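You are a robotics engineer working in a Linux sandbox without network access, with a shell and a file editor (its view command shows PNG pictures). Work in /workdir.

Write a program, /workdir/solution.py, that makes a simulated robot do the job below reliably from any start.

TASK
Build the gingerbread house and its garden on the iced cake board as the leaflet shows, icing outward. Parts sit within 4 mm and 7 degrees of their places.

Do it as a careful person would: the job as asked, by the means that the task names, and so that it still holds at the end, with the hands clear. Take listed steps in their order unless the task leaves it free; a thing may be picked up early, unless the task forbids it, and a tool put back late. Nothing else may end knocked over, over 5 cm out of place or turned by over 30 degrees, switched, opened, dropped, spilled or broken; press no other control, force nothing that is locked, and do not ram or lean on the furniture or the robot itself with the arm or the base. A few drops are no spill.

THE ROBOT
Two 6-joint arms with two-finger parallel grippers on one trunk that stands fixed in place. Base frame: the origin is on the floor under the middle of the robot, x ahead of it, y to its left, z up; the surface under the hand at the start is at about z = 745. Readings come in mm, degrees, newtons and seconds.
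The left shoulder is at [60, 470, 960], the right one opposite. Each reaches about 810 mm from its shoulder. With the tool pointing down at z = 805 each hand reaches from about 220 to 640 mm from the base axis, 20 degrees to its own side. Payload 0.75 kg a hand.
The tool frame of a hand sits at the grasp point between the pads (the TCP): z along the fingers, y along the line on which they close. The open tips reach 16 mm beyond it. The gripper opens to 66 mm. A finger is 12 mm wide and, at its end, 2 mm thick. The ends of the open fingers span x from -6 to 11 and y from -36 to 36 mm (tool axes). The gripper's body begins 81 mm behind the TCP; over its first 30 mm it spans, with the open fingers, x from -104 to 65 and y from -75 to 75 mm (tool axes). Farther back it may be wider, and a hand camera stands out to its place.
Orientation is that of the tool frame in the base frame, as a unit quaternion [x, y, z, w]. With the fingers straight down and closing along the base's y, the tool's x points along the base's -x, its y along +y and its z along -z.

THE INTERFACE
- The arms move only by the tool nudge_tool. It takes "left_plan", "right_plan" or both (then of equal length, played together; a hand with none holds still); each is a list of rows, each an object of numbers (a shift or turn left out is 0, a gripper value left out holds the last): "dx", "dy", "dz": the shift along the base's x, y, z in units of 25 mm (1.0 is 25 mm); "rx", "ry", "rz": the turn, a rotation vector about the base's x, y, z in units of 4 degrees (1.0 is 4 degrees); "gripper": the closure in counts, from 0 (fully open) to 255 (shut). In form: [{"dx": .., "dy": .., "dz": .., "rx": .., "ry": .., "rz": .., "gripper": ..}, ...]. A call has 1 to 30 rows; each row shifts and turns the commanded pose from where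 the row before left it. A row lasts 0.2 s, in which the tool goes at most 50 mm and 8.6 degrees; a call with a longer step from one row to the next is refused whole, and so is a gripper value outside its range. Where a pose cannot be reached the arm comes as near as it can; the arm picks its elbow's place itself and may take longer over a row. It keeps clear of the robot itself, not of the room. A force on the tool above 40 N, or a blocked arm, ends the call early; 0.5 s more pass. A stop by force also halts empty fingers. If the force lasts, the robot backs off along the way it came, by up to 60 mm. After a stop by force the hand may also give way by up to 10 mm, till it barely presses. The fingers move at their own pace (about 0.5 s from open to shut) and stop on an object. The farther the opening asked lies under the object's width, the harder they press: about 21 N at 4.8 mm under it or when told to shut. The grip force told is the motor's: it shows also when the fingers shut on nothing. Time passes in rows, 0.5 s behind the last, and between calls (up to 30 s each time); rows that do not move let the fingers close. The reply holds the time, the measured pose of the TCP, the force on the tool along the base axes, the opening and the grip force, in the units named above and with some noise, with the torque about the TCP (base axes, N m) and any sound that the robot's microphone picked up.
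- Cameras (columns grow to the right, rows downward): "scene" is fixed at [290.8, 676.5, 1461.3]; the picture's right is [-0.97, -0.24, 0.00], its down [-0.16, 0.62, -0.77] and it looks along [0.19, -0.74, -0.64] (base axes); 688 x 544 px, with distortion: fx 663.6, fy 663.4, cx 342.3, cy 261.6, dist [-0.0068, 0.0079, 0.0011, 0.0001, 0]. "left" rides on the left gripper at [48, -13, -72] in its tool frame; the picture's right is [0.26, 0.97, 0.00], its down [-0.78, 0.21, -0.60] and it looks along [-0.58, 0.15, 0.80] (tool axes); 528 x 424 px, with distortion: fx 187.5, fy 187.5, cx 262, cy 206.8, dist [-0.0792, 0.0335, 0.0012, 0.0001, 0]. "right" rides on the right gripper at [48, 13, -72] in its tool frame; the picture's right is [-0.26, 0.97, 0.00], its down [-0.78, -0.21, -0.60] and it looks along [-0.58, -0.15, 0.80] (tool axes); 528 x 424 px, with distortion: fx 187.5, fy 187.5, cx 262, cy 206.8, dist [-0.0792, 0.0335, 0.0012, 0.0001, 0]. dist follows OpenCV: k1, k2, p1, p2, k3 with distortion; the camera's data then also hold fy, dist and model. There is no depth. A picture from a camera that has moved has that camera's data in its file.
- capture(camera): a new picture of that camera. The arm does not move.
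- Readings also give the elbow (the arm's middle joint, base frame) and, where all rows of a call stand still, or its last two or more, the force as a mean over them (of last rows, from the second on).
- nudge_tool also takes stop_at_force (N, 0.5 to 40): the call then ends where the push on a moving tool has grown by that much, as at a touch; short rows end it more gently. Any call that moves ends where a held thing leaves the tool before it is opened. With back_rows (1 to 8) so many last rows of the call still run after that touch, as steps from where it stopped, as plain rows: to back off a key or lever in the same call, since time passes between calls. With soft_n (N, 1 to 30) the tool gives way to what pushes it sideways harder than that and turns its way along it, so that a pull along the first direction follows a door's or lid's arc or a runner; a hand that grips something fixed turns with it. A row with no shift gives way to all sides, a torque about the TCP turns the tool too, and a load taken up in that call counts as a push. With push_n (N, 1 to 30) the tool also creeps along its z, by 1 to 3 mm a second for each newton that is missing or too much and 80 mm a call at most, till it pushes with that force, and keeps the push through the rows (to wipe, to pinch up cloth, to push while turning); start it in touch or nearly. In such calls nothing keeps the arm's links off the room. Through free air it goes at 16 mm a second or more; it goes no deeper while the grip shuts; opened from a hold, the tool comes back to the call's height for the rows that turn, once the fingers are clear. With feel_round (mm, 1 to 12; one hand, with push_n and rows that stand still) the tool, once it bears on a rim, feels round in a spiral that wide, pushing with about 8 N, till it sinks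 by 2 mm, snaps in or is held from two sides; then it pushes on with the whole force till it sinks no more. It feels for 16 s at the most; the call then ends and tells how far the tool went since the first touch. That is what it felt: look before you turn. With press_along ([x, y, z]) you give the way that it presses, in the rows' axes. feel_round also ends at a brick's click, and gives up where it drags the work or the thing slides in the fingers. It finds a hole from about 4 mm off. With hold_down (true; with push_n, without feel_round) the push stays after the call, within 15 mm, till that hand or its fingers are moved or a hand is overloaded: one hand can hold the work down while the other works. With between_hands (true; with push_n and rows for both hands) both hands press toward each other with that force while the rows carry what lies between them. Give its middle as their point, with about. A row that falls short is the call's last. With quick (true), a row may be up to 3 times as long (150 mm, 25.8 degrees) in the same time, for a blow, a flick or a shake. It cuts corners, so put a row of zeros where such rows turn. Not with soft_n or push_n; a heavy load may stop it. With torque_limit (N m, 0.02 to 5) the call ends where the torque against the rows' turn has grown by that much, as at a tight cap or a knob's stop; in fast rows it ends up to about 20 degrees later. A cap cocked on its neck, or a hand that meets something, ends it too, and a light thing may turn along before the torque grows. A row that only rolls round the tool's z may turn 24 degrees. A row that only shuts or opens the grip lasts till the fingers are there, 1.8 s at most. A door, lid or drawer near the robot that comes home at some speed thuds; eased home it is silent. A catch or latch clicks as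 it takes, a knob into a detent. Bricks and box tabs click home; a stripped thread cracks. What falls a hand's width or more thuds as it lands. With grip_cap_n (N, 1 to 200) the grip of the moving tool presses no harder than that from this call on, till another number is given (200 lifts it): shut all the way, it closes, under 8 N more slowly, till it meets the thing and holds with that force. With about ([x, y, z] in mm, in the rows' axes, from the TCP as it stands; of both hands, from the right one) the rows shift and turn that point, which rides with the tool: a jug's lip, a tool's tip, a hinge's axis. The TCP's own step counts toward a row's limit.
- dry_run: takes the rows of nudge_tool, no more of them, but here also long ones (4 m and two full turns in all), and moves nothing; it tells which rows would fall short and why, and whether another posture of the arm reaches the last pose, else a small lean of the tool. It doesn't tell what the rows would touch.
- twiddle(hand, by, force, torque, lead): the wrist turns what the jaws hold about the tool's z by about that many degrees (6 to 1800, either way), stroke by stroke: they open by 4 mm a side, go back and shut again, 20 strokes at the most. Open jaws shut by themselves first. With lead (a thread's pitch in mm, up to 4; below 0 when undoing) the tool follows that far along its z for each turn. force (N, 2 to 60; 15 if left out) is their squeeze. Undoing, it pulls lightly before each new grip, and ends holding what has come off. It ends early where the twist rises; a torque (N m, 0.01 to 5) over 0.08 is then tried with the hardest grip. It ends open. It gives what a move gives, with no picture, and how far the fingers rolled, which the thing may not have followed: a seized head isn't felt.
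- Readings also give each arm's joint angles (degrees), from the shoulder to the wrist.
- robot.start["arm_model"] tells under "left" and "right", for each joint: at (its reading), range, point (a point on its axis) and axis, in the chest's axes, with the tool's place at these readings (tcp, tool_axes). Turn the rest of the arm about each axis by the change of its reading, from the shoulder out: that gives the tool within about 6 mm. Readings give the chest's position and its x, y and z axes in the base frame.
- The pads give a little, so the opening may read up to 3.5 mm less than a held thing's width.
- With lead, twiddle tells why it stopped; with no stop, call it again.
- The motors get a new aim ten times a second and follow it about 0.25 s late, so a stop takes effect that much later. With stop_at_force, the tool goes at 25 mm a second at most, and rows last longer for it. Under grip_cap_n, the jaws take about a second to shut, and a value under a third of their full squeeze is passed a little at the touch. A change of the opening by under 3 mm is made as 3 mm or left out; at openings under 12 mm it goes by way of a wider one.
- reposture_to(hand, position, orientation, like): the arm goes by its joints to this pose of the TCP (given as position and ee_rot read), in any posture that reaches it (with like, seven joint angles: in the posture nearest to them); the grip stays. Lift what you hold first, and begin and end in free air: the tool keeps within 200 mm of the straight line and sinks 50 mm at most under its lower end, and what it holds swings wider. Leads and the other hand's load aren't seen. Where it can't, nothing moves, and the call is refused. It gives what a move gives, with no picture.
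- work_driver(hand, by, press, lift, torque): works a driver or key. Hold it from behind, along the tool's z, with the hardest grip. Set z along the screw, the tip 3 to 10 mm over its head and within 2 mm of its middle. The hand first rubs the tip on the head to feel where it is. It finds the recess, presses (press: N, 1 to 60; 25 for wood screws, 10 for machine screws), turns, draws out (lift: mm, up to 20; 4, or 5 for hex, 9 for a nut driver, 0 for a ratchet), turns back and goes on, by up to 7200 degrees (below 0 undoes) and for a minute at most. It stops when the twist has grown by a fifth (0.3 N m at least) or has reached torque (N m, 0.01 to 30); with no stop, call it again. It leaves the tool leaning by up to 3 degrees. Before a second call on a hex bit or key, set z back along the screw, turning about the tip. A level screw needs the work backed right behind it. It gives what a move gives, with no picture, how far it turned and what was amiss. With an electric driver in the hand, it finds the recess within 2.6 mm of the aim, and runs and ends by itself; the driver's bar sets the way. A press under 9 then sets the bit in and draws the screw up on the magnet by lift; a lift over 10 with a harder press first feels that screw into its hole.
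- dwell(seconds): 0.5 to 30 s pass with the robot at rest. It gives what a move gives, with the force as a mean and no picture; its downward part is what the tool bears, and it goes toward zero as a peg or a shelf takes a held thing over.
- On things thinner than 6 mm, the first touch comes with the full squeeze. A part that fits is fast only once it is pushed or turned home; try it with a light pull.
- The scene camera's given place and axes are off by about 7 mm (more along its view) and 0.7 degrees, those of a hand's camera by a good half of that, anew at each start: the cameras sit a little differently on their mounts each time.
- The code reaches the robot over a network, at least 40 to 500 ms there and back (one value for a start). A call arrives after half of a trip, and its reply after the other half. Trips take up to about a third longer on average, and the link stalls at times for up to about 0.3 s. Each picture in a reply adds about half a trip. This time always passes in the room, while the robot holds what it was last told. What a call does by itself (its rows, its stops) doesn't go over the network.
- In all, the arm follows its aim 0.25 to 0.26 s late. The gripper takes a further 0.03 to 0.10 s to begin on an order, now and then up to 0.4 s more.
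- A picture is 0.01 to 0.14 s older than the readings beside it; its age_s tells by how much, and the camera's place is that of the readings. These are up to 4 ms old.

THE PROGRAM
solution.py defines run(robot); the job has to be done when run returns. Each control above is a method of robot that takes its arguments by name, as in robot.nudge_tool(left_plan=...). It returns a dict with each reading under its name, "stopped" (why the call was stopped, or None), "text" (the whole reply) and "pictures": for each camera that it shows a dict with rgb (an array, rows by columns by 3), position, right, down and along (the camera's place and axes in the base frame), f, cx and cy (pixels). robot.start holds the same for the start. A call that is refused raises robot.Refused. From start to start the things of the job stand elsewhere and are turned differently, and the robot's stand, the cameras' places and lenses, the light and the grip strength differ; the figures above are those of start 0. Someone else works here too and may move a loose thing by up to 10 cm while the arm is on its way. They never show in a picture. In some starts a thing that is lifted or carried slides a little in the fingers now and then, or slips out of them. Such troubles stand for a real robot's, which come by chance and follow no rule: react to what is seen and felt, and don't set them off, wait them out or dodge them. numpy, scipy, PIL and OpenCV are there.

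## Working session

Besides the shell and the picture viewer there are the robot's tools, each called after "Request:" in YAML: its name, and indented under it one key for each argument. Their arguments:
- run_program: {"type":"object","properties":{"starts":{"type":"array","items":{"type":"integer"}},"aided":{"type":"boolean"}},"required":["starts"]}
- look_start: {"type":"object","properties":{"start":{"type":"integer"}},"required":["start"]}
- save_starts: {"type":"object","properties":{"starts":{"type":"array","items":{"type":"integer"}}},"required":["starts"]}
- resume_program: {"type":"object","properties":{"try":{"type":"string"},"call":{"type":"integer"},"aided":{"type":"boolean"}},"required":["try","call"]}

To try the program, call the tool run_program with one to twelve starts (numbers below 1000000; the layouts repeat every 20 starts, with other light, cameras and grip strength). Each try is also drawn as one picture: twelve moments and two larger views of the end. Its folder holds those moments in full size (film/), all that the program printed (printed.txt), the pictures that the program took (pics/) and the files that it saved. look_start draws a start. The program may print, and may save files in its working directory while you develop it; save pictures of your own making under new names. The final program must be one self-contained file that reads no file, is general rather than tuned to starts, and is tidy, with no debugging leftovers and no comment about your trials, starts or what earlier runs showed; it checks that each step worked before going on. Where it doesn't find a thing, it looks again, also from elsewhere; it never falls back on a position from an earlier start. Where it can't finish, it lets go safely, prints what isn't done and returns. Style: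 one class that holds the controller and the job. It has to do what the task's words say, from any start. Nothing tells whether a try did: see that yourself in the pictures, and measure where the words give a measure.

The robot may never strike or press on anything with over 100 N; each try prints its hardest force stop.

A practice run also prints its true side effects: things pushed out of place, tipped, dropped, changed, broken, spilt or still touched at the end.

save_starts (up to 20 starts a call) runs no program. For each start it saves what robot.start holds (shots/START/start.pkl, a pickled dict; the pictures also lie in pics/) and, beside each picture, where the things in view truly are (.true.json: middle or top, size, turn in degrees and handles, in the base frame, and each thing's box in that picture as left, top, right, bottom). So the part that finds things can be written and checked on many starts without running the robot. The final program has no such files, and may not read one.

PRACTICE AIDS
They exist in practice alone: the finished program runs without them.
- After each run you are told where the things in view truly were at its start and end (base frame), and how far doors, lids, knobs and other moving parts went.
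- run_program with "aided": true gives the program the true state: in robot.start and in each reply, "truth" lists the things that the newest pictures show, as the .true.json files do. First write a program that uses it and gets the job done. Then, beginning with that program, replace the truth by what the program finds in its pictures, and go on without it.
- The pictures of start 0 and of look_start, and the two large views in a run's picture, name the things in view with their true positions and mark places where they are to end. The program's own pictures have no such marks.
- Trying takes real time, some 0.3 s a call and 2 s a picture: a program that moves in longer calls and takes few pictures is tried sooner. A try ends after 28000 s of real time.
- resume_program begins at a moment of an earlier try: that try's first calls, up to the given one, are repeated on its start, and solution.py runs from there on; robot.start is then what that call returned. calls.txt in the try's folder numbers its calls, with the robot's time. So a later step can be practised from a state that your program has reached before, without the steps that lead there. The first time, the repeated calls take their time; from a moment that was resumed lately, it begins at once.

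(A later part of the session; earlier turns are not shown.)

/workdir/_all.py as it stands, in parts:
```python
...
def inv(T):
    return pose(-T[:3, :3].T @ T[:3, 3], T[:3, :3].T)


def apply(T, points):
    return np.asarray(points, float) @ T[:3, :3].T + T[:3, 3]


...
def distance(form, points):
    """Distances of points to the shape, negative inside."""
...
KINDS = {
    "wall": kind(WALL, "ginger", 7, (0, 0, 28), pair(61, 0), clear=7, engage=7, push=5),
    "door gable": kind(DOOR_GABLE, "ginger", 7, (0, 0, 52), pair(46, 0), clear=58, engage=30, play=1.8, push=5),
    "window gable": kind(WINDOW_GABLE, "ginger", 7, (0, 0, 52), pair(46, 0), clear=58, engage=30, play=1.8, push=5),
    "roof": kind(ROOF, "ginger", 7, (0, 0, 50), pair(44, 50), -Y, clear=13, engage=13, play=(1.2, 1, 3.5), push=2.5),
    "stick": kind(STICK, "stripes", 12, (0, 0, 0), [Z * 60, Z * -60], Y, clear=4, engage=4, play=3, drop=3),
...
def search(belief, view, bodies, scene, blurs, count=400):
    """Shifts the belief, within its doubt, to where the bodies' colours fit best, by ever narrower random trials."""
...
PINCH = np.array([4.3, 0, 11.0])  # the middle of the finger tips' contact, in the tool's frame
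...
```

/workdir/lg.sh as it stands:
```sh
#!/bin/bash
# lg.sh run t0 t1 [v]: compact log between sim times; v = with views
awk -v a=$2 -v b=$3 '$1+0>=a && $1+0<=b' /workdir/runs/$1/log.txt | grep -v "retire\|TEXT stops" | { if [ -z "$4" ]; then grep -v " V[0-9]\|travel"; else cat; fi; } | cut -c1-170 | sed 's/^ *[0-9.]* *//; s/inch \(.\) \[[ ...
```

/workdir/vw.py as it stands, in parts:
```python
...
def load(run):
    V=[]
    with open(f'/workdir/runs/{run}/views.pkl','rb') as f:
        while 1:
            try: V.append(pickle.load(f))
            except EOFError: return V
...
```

View /workdir/v/o.png

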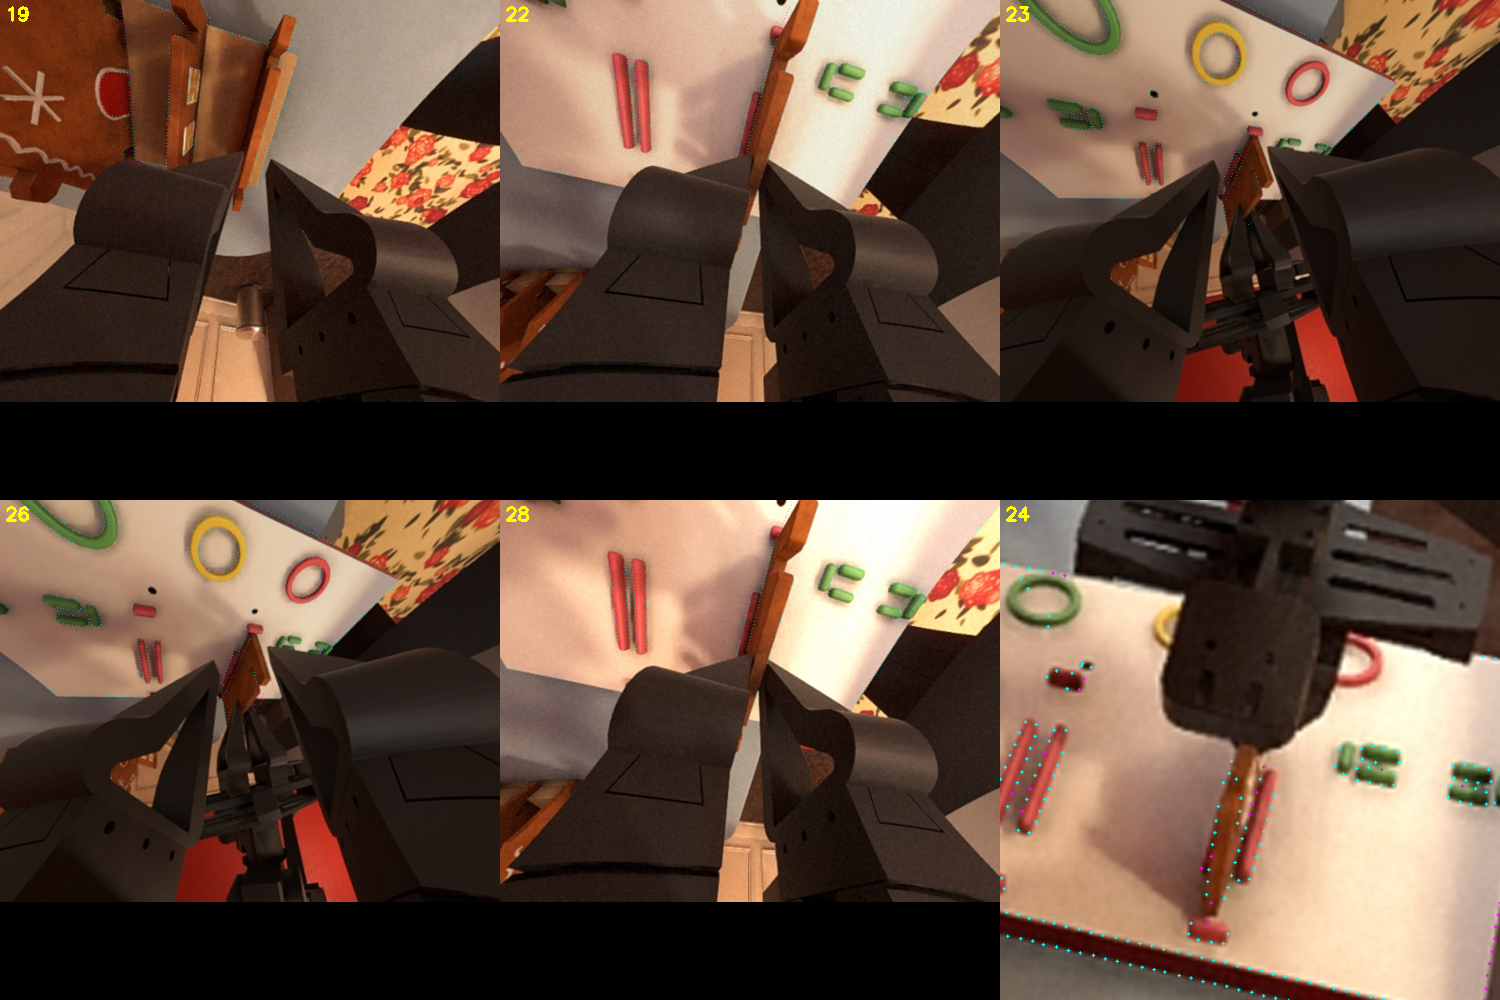

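```bash
cd /workdir; cat > sl.py <<'E'
"held part: belief minus truth over time"
from vw import *
import re
for run in sorted(glob.glob(f'runs/{sys.argv[1]}_start*'),key=lambda s:int(re.search(r'start(\d+)',s)[1])):
    V=load(run[5:]); out=[]; prev={}
    for i,d in enumerate(V):
        for h,(T,gap,q) in d['arms'].items():
            for k,(n,P) in enumerate(d['bodies']):
                if n in KINDS and gap<KINDS[n].width+1 and distance(KINDS[n].form,apply(inv(P)@T,PINCH)[None])[0]<0:
                    c=apply(P,KINDS[n].form.middle); t=[x for x in d['truth'] if n.split()[-1][:4] in x['name'] and np.linalg.norm(c-x['centre'])<40]
                    if not t: continue
                    t=min(t,key=lambda x:np.linalg.norm(c-x['centre'])); e=np.array(t['centre'])-c
                    if np.linalg.norm(e)>6.5 and (n not in prev or np.linalg.norm(e-prev[n])>4): out.append('V%d %s %s tilt%s'%(i,n,e.round(),t.get('tilt')))
                    prev[n]=e
    print(run[9:],'; '.join(out))
E
python sl.py 017 | sed 's/\. / /g; s/  */ /g; s/\.\]/]/g'
```

```text
start0 V20 wall [ -4 -1 -10] tilt2
start1 V49 white tree [1 7 0] tilt1; V87 lollipop [2 9 2] tilt79; V91 lollipop [-3 6 -2] tilt1; V137 red gumdrop [ 3 10 1] tilt0; V171 green gumdrop [-1 8 1] tilt1
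start2 V56 window gable [ 2 -0 -24] tilt2; V57 window gable [ -1 -16 -19] tilt41; V66 window gable [ 6 -14 -19] tilt40; V70 window gable [ 2 -1 -26] tilt2
start3 
start6 V7 lollipop [-5 11 1] tilt79; V10 yellow gumdrop [-3 8 1] tilt0
start7 V71 lollipop [8 7 1] tilt79; V87 lollipop [4 7 3] tilt79; V103 red gumdrop [7 4 1] tilt1; V116 yellow gumdrop [7 3 0] tilt0
start9 V5 lollipop [-10 -6 3] tilt79; V6 lollipop [ -8 -13 -1] tilt80; V8 red gumdrop [-12 -6 0] tilt0; V9 red gumdrop [-14 -1 0] tilt0; V16 wall [-9 -1 1] tilt1; V29 wall [-7 -2 1] tilt1; V42 door gable [-7 -2 -0] tilt0; V58 window gable [-7 -3 -1] tilt0; V74 roof [-7 -4 1] tilt45; V118 roof [-1 -9 1] tilt90; V119 roof [-5 -5 0] tilt84; V135 stick [-12 -8 -1] tilt90; V136 stick [-6 -4 0] tilt89
start12 V34 white tree [-7 -8 -0] tilt0; V35 white tree [-8 -3 -1] tilt3
start13 V9 wall [-9 -7 -0] tilt0; V35 door gable [-4 -6 1] tilt1; V51 window gable [-5 -4 3] tilt1; V52 window gable [-7 -3 -1] tilt1; V67 roof [-6 -4 2] tilt90
start16 
start18 
start19 V59 white tree [ 7 -0 3] tilt0; V104 red gumdrop [ 1 0 -7] tilt1
```

```bash
cd /workdir; ./lg.sh 017_start19 790 900 | head -50; echo ....; ./lg.sh 017_start19 1205 1340 | head -40
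```

```text
gr 5.4 n2 [0.9 0.3 0.1] 0.6deg; h8.6 (1.2 -0.6); 
S h 5.9 top 5.9 (0.5 -1.3) ang 0.8 doubt 0.8 ERR [0.5 -1.4 4.1]
h9.9 (-0.1 -1.3); gr 2.3 n1 [0.4 0.8 1.4] 0.7deg; h9.8 (0.9 0.9); h8.6 (1.5 0.4); 
S h 7.4 top 7.4 (3.6 4.6) ang 6.8 doubt 0.7 ERR [0.4 1.7 1.5]
h11.9 (2.7 4.7); gr 3.0 n3 [-1. -1.6 -0.2] 1.4deg; gr 1.9 n1 [-0.7 -1.5 -0.8] 0.7deg; gr 1.8 n1 [-0.4 -1.2 -0.6] 0.6deg; gr 1.4 n1 [-0.1 -0.8 -1.2] 0.5deg; h6.5 (-0.9 0.1); h5.3 (1.9 0.7); 
S h 9.4 top 9.4 (5.6 -1.0) ang 9.4 doubt 1.6 ERR [1.7 0.5 4.4]
h13.4 (4.3 -1.2); gr 2.4 n3 [-2.2 -0.8 0.1] 2.1deg; 
SETBACK0 something is in the way of the right hand
PRINT Setback: something is in the way of the right hand.
gr 6.1 n3 [0.2 -0.3 1.4] 5.1deg; 
#520 plan red gumdrop [-70. -84. 0.]
PLAN held r@[-3. -1. 13.] tilt 7 depth 16 cost 1.8 
#520 put red gumdrop right
gr 18.4 n3 [0.5 -0.1 0.7] 0.5deg; 
#531 watch left
S h 15.8 top 15.8 (1.3 0.7) ang 0.8 doubt 1.2 ERR [2.8 -0.9 3. ]
gr 6.9 n2 [0.4 -0.3 -2.5] 0.6deg; gr 2.6 n1 [-0.2 -0.9 0.5] 0.4deg; h9.2 (1.4 2.7); 
S h 8.3 top 8.3 (2.0 2.9) ang 0.8 doubt 0.8 ERR [2.3 -1.3 2.5]
h14.3 (1.0 2.9); gr 3.3 n1 [0.7 0.9 0.7] 0.5deg; gr 1.4 n1 [0.1 0.2 0.6] 0.5deg; h8.0 (-0.2 -1.3); h6.0 (0.8 0.5); h5.7 (1.0 0.5); 
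S h 6.1 top 6.1 (2.0 0.7) ang 0.5 doubt 1.0 ERR [3.5 -0.8 2.3]
h10.8 (1.0 0.6); gr 1.8 n1 [-0.7 0.7 -0.1] 0.2deg; gr 1.0 n1 [-0.1 -1.3 -3.2] 0.5deg; gr 3.5 n1 [0.1 -1. -0.3] 0.3deg; gr 1.0 n1 [-0.6 0.5 -0.4] 0.2deg; ....
S h 13.2 top 13.2 (-0.0 0.9) ang 1.3 doubt 0.6 ERR [-0.2 -0.8 0.4]
gl 4.2 n2 [0.3 0.6 0.3] 0.4deg; h4.9 (0.2 -0.3); h0.7 (0.0 0.6); h-0.2 (-0.2 -0.1); 
S h -0.5 top -0.5 (0.7 -0.7) ang 0.8 doubt 0.7 ERR [-0.3 -1.6 -1.3]
gap l 31.0 -> 30.1 grip 0.0
gl 32.0 n4 [0.9 -0.8 2.2] 0.5deg; 
S h -0.4 top -0.4 (0.2 -0.4) ang 0.6 doubt 0.7 ERR [-1. -1.1 -0.2]
#797 plan green gumdrop [70. -84. 0.]
PLAN r@[0. -0. 12.] tilt 8 depth 16 r@[0. -0. 12.] tilt 8 depth 16 cost 1.6 stopover at [387.9 38. 758.5]
#797 pick green gumdrop right
gr 5.6 n2 [0.9 0.2 0.4] 0.2deg; gr 30.5 n4 [-0.2 0.2 -0.1] 0.4deg; 
gap r 0 -> 21.8 grip 5.6
STOPPED stopped (right hand): the held thing left the tool; the commanded pose is now the measured one
TEXT stopped (right hand): the held thing left the tool; the commanded pose is now the measured one
SETBACK2 the right arm was stopped: stopped (right hand): the held thing left the tool; the commanded pose is now the measured one
PRINT Setback: the right arm was stopped: stopped (right hand): the held thing left the tool; the commanded pose is now the measured one.
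#816 plan green gumdrop [70. -84. 0.]
(plan took 4.1s cpu)
PLAN r@[0. 0. 12.] tilt 1 depth 16 r@[0. 0. 12.] tilt 1 depth 16 cost 1.6 stopover at [359.5 7.7 758.5]
#816 pick green gumdrop right
gap r 31.0 -> 31.0 grip 0.1
gr 5.7 n2 [0.8 0.9 -0.2] 0.3deg; gr 29.9 n4 [0.2 0.2 0.1] 0.4deg; 
gap r 0 -> 21.8 grip 6.8
gr 34.0 n4 [-0.8 -0.4 -1. ] 0.3deg; 
#833 set_down green gumdrop right
gr 28.9 n4 [0.5 0.1 -0.2] 0.4deg; ir [0.7 0.4 1.4]; 
gap r 31.0 -> 31.0 grip 0.0
gr 32.0 n4 [2.2 1.2 1.9] 0.8deg; 
#847 plan green gumdrop [70. -84. 0.]
PLAN l@[-0. -0. 12.] tilt 0 depth 16 l@[-0. -0. 12.] tilt 0 depth 16 cost 0.6 
#847 pick green gumdrop left
#847 watch left
```

```bash
cd /workdir; ./lg.sh 017_start2 255 560 | cut -c1-260 | head -90
```

```text
gl 4.2 n2 [-0.9 0.4 -0.8] 0.4deg; gl 44.3 n6 [0.3 -0.1 0.4] 0.4deg; 
gap l 0 -> 5.6 grip 16.5
gl 34.0 n4 [-1.1 0.2 -3.6] 0.5deg; 
#171 put door gable left
SETBACK0 something is in the way of the left hand
PRINT Setback: something is in the way of the left hand.
gl 21.8 n3 [-0.9 0.5 -7.6] 1.1deg; 
#183 plan door gable [0. -12.5 0. ]
PLAN held l@[1. -0. 101.] tilt 64 depth 30 cost 1.2 
#183 put door gable left
gl 14.7 n3 [-0.3 0.5 -4.9] 1.0deg; 
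#190 watch right
S h 63.0 top 63.3 (-0.7 1.7) ang 1.2 doubt 0.5 ERR [-0.4 1.4 -0.3]
gl 2.1 n1 [0. 0.7 2. ] 0.5deg; gl 2.1 n1 [0.9 -0.3 3. ] 0.5deg; gl 3.1 n1 [-0.5 -0.1 -0.8] 0.3deg; h55.3 (-0.7 -0.1); h51.3 (-0.6 1.7); h43.1 (-0.6 -0.4); h33.9 (-0.7 -0.3); 
S h 34.3 top 34.4 (1.2 1.5) ang 0.2 doubt 0.5 ERR [0.2 0.8 -1. ]
gl 1.5 n1 [-0.4 0.5 -0.9] 0.3deg; gl 1.1 n1 [0.8 0. 2.9] 0.2deg; gl 3.0 n1 [0.9 -0.5 -0.9] 0.1deg; gl 1.3 n1 [0.6 -0.2 -1.8] 0.4deg; h28.2 (0.2 0.5); h22.7 (-0.0 0.2); h17.8 (0.1 0.6); h12.4 (0.0 0.6); h7.2 (0.3 0.8); h2.3 (0.0 0.7); h0.1 (0.9 0.6); h0.0 (0.8 
S h 0.1 top 0.1 (1.5 1.3) ang 0.1 doubt 0.5 ERR [-0.2 0.7 -0.2]
gap l 16.0 -> 15.6 grip 0.0
gl 46.4 n6 [-0.4 -0.2 0.3] 0.3deg; 
S h 0.1 top 0.4 (0.9 1.6) ang 0.8 doubt 0.6 ERR [-1.4 0.3 -0.2]
#233 plan window gable [0. 76.5 0. ]
PLAN l@[-3. 0. 75.] tilt 4 depth 55 r@[-26. 0. 78.] tilt 80 depth 34 cost 4.6 
#233 pick window gable left
gl 9.0 n2 [0. 0.4 -2.2] 0.3deg; gl 66.8 n8 [-0.1 -1.4 0.1] 0.2deg; gl 1.4 n1 [0.2 0.8 -0.5] 0.6deg; 
gap l 0 -> 5.8 grip 16.3
gl 34.0 n4 [-1. 0.4 -1.5] 0.2deg; 
#254 hand_over window gable right
#258 watch right
gr 5.8 n2 [0.7 0.1 2.5] 0.2deg; 
SETBACK1 the right arm refused: it found no way there; nothing moved
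PRINT Setback: the right arm refused: it found no way there; nothing moved.
gap r 16.0 -> 15.5 grip 0.0
gr 45.0 n6 [-0.2 0.5 0.9] 0.3deg; 
#280 plan window gable [0. 76.5 0. ]
PLAN l@[-4. 0. 75.] tilt 3 depth 55 r@[-29. 0. 75.] tilt 81 depth 35 cost 3.9 
#280 hand_over window gable right
#284 watch right
gr 6.4 n2 [0.8 0.6 1. ] 0.2deg; 
SETBACK2 the right arm refused: it found no way there; nothing moved
PRINT Setback: the right arm refused: it found no way there; nothing moved.
gap r 16.0 -> 15.5 grip 0.2
gr 45.8 n6 [0.1 0.3 -0. ] 0.2deg; 
#306 plan window gable [0. 76.5 0. ]
PLAN l@[-4. 0. 75.] tilt 3 depth 55 r@[-28. 0. 69.] tilt 80 depth 40 cost 3.7 
#306 hand_over window gable right
#309 watch right
gr 7.0 n2 [0.2 0.7 1.7] 0.3deg; 
SETBACK3 the right arm refused: it found no way there; nothing moved
PRINT Setback: the right arm refused: it found no way there; nothing moved.
gap r 16.0 -> 15.5 grip 0.0
gr 51.7 n6 [0.2 -0.4 -0.1] 0.2deg; 
#330 plan window gable [0. 76.5 0. ]
PLAN l@[-4. 0. 75.] tilt 3 depth 55 r@[-29. 0. 83.] tilt 79 depth 28 cost 3.7 
#330 hand_over window gable right
#332 watch right
gr 5.3 n2 [1.3 0.6 0.8] 0.4deg; gr 42.0 n5 [-0.4 -0.3 0.3] 0.2deg; 
gap r 0 -> 3.2 grip 16.7
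gap l 16.0 -> 16.0 grip 0.0
gl 71.0 n8 [-0.7 0.1 -0.6] 0.4deg; 
#356 put window gable right
gr 16.5 n3 [-1.6 0.3 -1.6] 1.1deg; 
#363 watch left
S h 65.9 top 66.0 (0.2 1.1) ang 0.7 doubt 3.1 
gr 5.0 n2 [-0.4 -0. -0.2] 0.5deg; h56.2 (0.2 0.9); h51.8 (0.2 0.3); h51.4 (2.0 -1.3); h51.0P (-0.7 -0.6); h49.9P (-0.8 -0.5); 
S h 51.7 top 52.1 (0.7 -0.8) ang 0.7 doubt 3.2 
h54.4 (-0.7 -1.1); gr 2.5 n1 [0.9 0.6 -0.3] 0.5deg; h51.0 (-0.9 0.8); h42.1 (-0.5 2.5); h32.1 (-0.8 1.5); 
S h 32.4 top 32.6 (0.1 1.9) ang 0.2 doubt 3.3 
gr 1.7 n1 [-1.3 0.4 -0.2] 0.4deg; gr 1.4 n1 [-1.2 0.4 -0.1] 0.8deg; h27.2 (-0.6 1.9); h24.9 (-0.8 0.1); h25.1 (-0.5 -0.6); h25.1P (-0.6 0.4); h24.5P (-1.5 0.9); 
S h 25.0 top 25.3 (-1.3 0.6) ang 0.6 doubt 3.1 
```

```bash
cd /workdir; ./lg.sh 017_start9 490 690 | sed 's/g[lr] [0-9.]* n[0-9]* \[[^]]*\] [0-9.]*deg; /g /g' | cut -c1-230 | head -48; echo; ./lg.sh 017_start13 545 605 v | cut -c1-260 | head -12
```

```text
g 
#385 watch right
S h 21.9 top 22.0 (-0.4 0.7) ang 1.0 doubt 0.9 ERR [-1.5 -0. 0.2]
g h13.3 (0.5 -0.3); h12.2 (1.9 -2.4); h11.5P (1.3 -2.0); 
S h 12.2 top 12.3 (2.3 -2.5) ang 0.5 doubt 0.9 ERR [-1.8 0.5 0.5]
h17.4 (1.2 -2.3); g g g h12.2 (0.1 -0.7); h12.0 (1.0 -1.0); h11.1P (-0.0 0.9); 
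S h 12.2 top 12.3 (1.2 0.1) ang 0.5 doubt 0.8 ERR [-2. 0.5 0.3]
h17.0 (0.2 0.4); g g h12.8 (-0.4 0.9); h11.4 (0.1 -0.2); h10.8 (0.0 -0.1); h8.9P (-0.5 0.2); h7.4 (0.2 -0.6); h9.0 (0.3 -0.8); h6.9P (-0.9 0.4); h6.9 (-0.1 0.3); h5.2P (-1.0 1.4); h5.2 (0.4 0.4); h4.9P (0.0 0.7); 
S h 7.2 top 10.1 (1.4 0.1) ang 4.0 doubt 1.2 ERR [-2.8 0.6 0.9]
h12.3 (0.1 -0.4); g g h11.9 (1.2 -1.1); h10.8P (0.7 0.6); 
S h 12.6 top 13.1 (2.8 0.2) ang 0.8 doubt 1.0 ERR [-2.4 0.1 0.4]
h18.3 (1.3 0.1); g h12.4 (0.1 -0.9); h12.1 (0.5 -1.6); h11.1P (0.3 -1.3); 
S h 12.3 top 12.5 (1.8 -0.9) ang 0.4 doubt 0.9 ERR [-1.4 0.4 0.7]
h16.9 (0.2 -0.6); g h12.2 (-0.7 -0.7); h12.0 (0.4 -1.6); h11.4P (-0.7 -0.4); 
#455 watch right
S h 12.5 top 12.5 (2.2 -1.0) ang 1.3 doubt 0.6 ERR [0.1 0.2 0.5]
h16.9 (0.8 -0.8); g g h12.8 (1.1 0.1); h9.3 (-0.5 0.7); h5.3 (-0.3 0.1); h0.6 (0.2 0.5); h-0.1 (-0.2 0.2); 
S h -0.4 top -0.3 (1.3 0.4) ang 0.3 doubt 0.7 ERR [-0. 0.3 0.5]
gap l 16.0 -> 16.0 grip 0.0
g 
S h -1.0 top -0.7 (-0.6 7.4) ang 0.9 doubt 2.0 ERR [-1.9 1. 7.5]
SETBACK0 the roof does not sit in its place
PRINT Setback: the roof does not sit in its place.
#486 plan roof [73.9 32. 59.1]
PLAN r@[-4. 0. 50.] tilt 46 depth 55 r@[-4. 0. 50.] tilt 45 depth 55 cost 1.7 
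#486 pick roof right
g g 
gap r 0 -> 5.8 grip 16.6
g 
#511 put roof right
g 
#518 watch left
S h 21.5 top 21.5 (1.0 -4.9) ang 1.4 doubt 0.6 ERR [-0.1 0.4 -1.2]
g g h11.1 (0.6 -0.3); h7.1 (0.2 -0.4); h3.5 (1.4 1.5); h-0.8 (0.9 -0.0); h-2.3 (0.3 -0.6); 
S h -0.5 top -0.4 (2.3 -0.8) ang 1.1 doubt 3.5 ERR [2. -0.3 -1.4]
gap r 16.0 -> 15.6 grip 0.1
g 
S h -0.7 top -0.5 (0.5 0.1) ang 0.6 doubt 0.5 ERR [0.1 -0.1 -0.5]
#548 plan roof [-73.9 32. 59.1]
(plan took 3.9s cpu)
PLAN l@[-1. 0. 72.] tilt 14 depth 38 r@[58. 0. 72.] tilt 73 depth 15 cost 5.3 
#548 pick roof left

V92 r stick 36/97! 1.5; candy boa 155/155 1.6; 
SETBACK0 the stick is not where it was
PRINT Setback: the stick is not where it was.
V93 s board 134/139 0.2; leaflet 143/154 0.4; panel rac 18/18 0.2; window ga 23/23 0.3; roof 7/12 0.2; tree rack 27/29 0.3; green tre 18/19 0.3; green tre 9/10 0.3; 
#402 travel left 
#404 travel right 
V94 s board 124/128 0.3; leaflet 166/178 0.2; panel rac 54/65 0.3; tree rack 49/51 0.1; green tre 17/19 0.1; green tre 17/20 0.1; white tre 26/28 0.1; white tre 23; 
#406 overlook 
#406 travel right 
V95 r board 135/151 1.6; leaflet 43/44 2.6; panel rac 8/17! 2.4; window ga 32/39 1.5; roof 7/17! 1.4; roof 30/33 1.5; tree rack 72/76 1.2; green tre 35/38 0.9; gre; V96 s board 97/100 0.1; leaflet 169/178 0.1; panel rac 76/81 0.3; roof 13/23 0.2; tree rack 15/
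#409 overlook 
#409 travel right 
```

```bash
cd /workdir && wc -l src/*.py
```

```text
   135 src/a_geom.py
   246 src/b_shapes.py
   146 src/bb_parts.py
    53 src/bc_robot.py
    57 src/c_vision.py
   137 src/cc_belief.py
   182 src/d_fit.py
    94 src/e_find.py
   281 src/f_plan.py
   107 src/fb_route.py
   451 src/g_robot.py
   489 src/h_job.py
  2378 total
```

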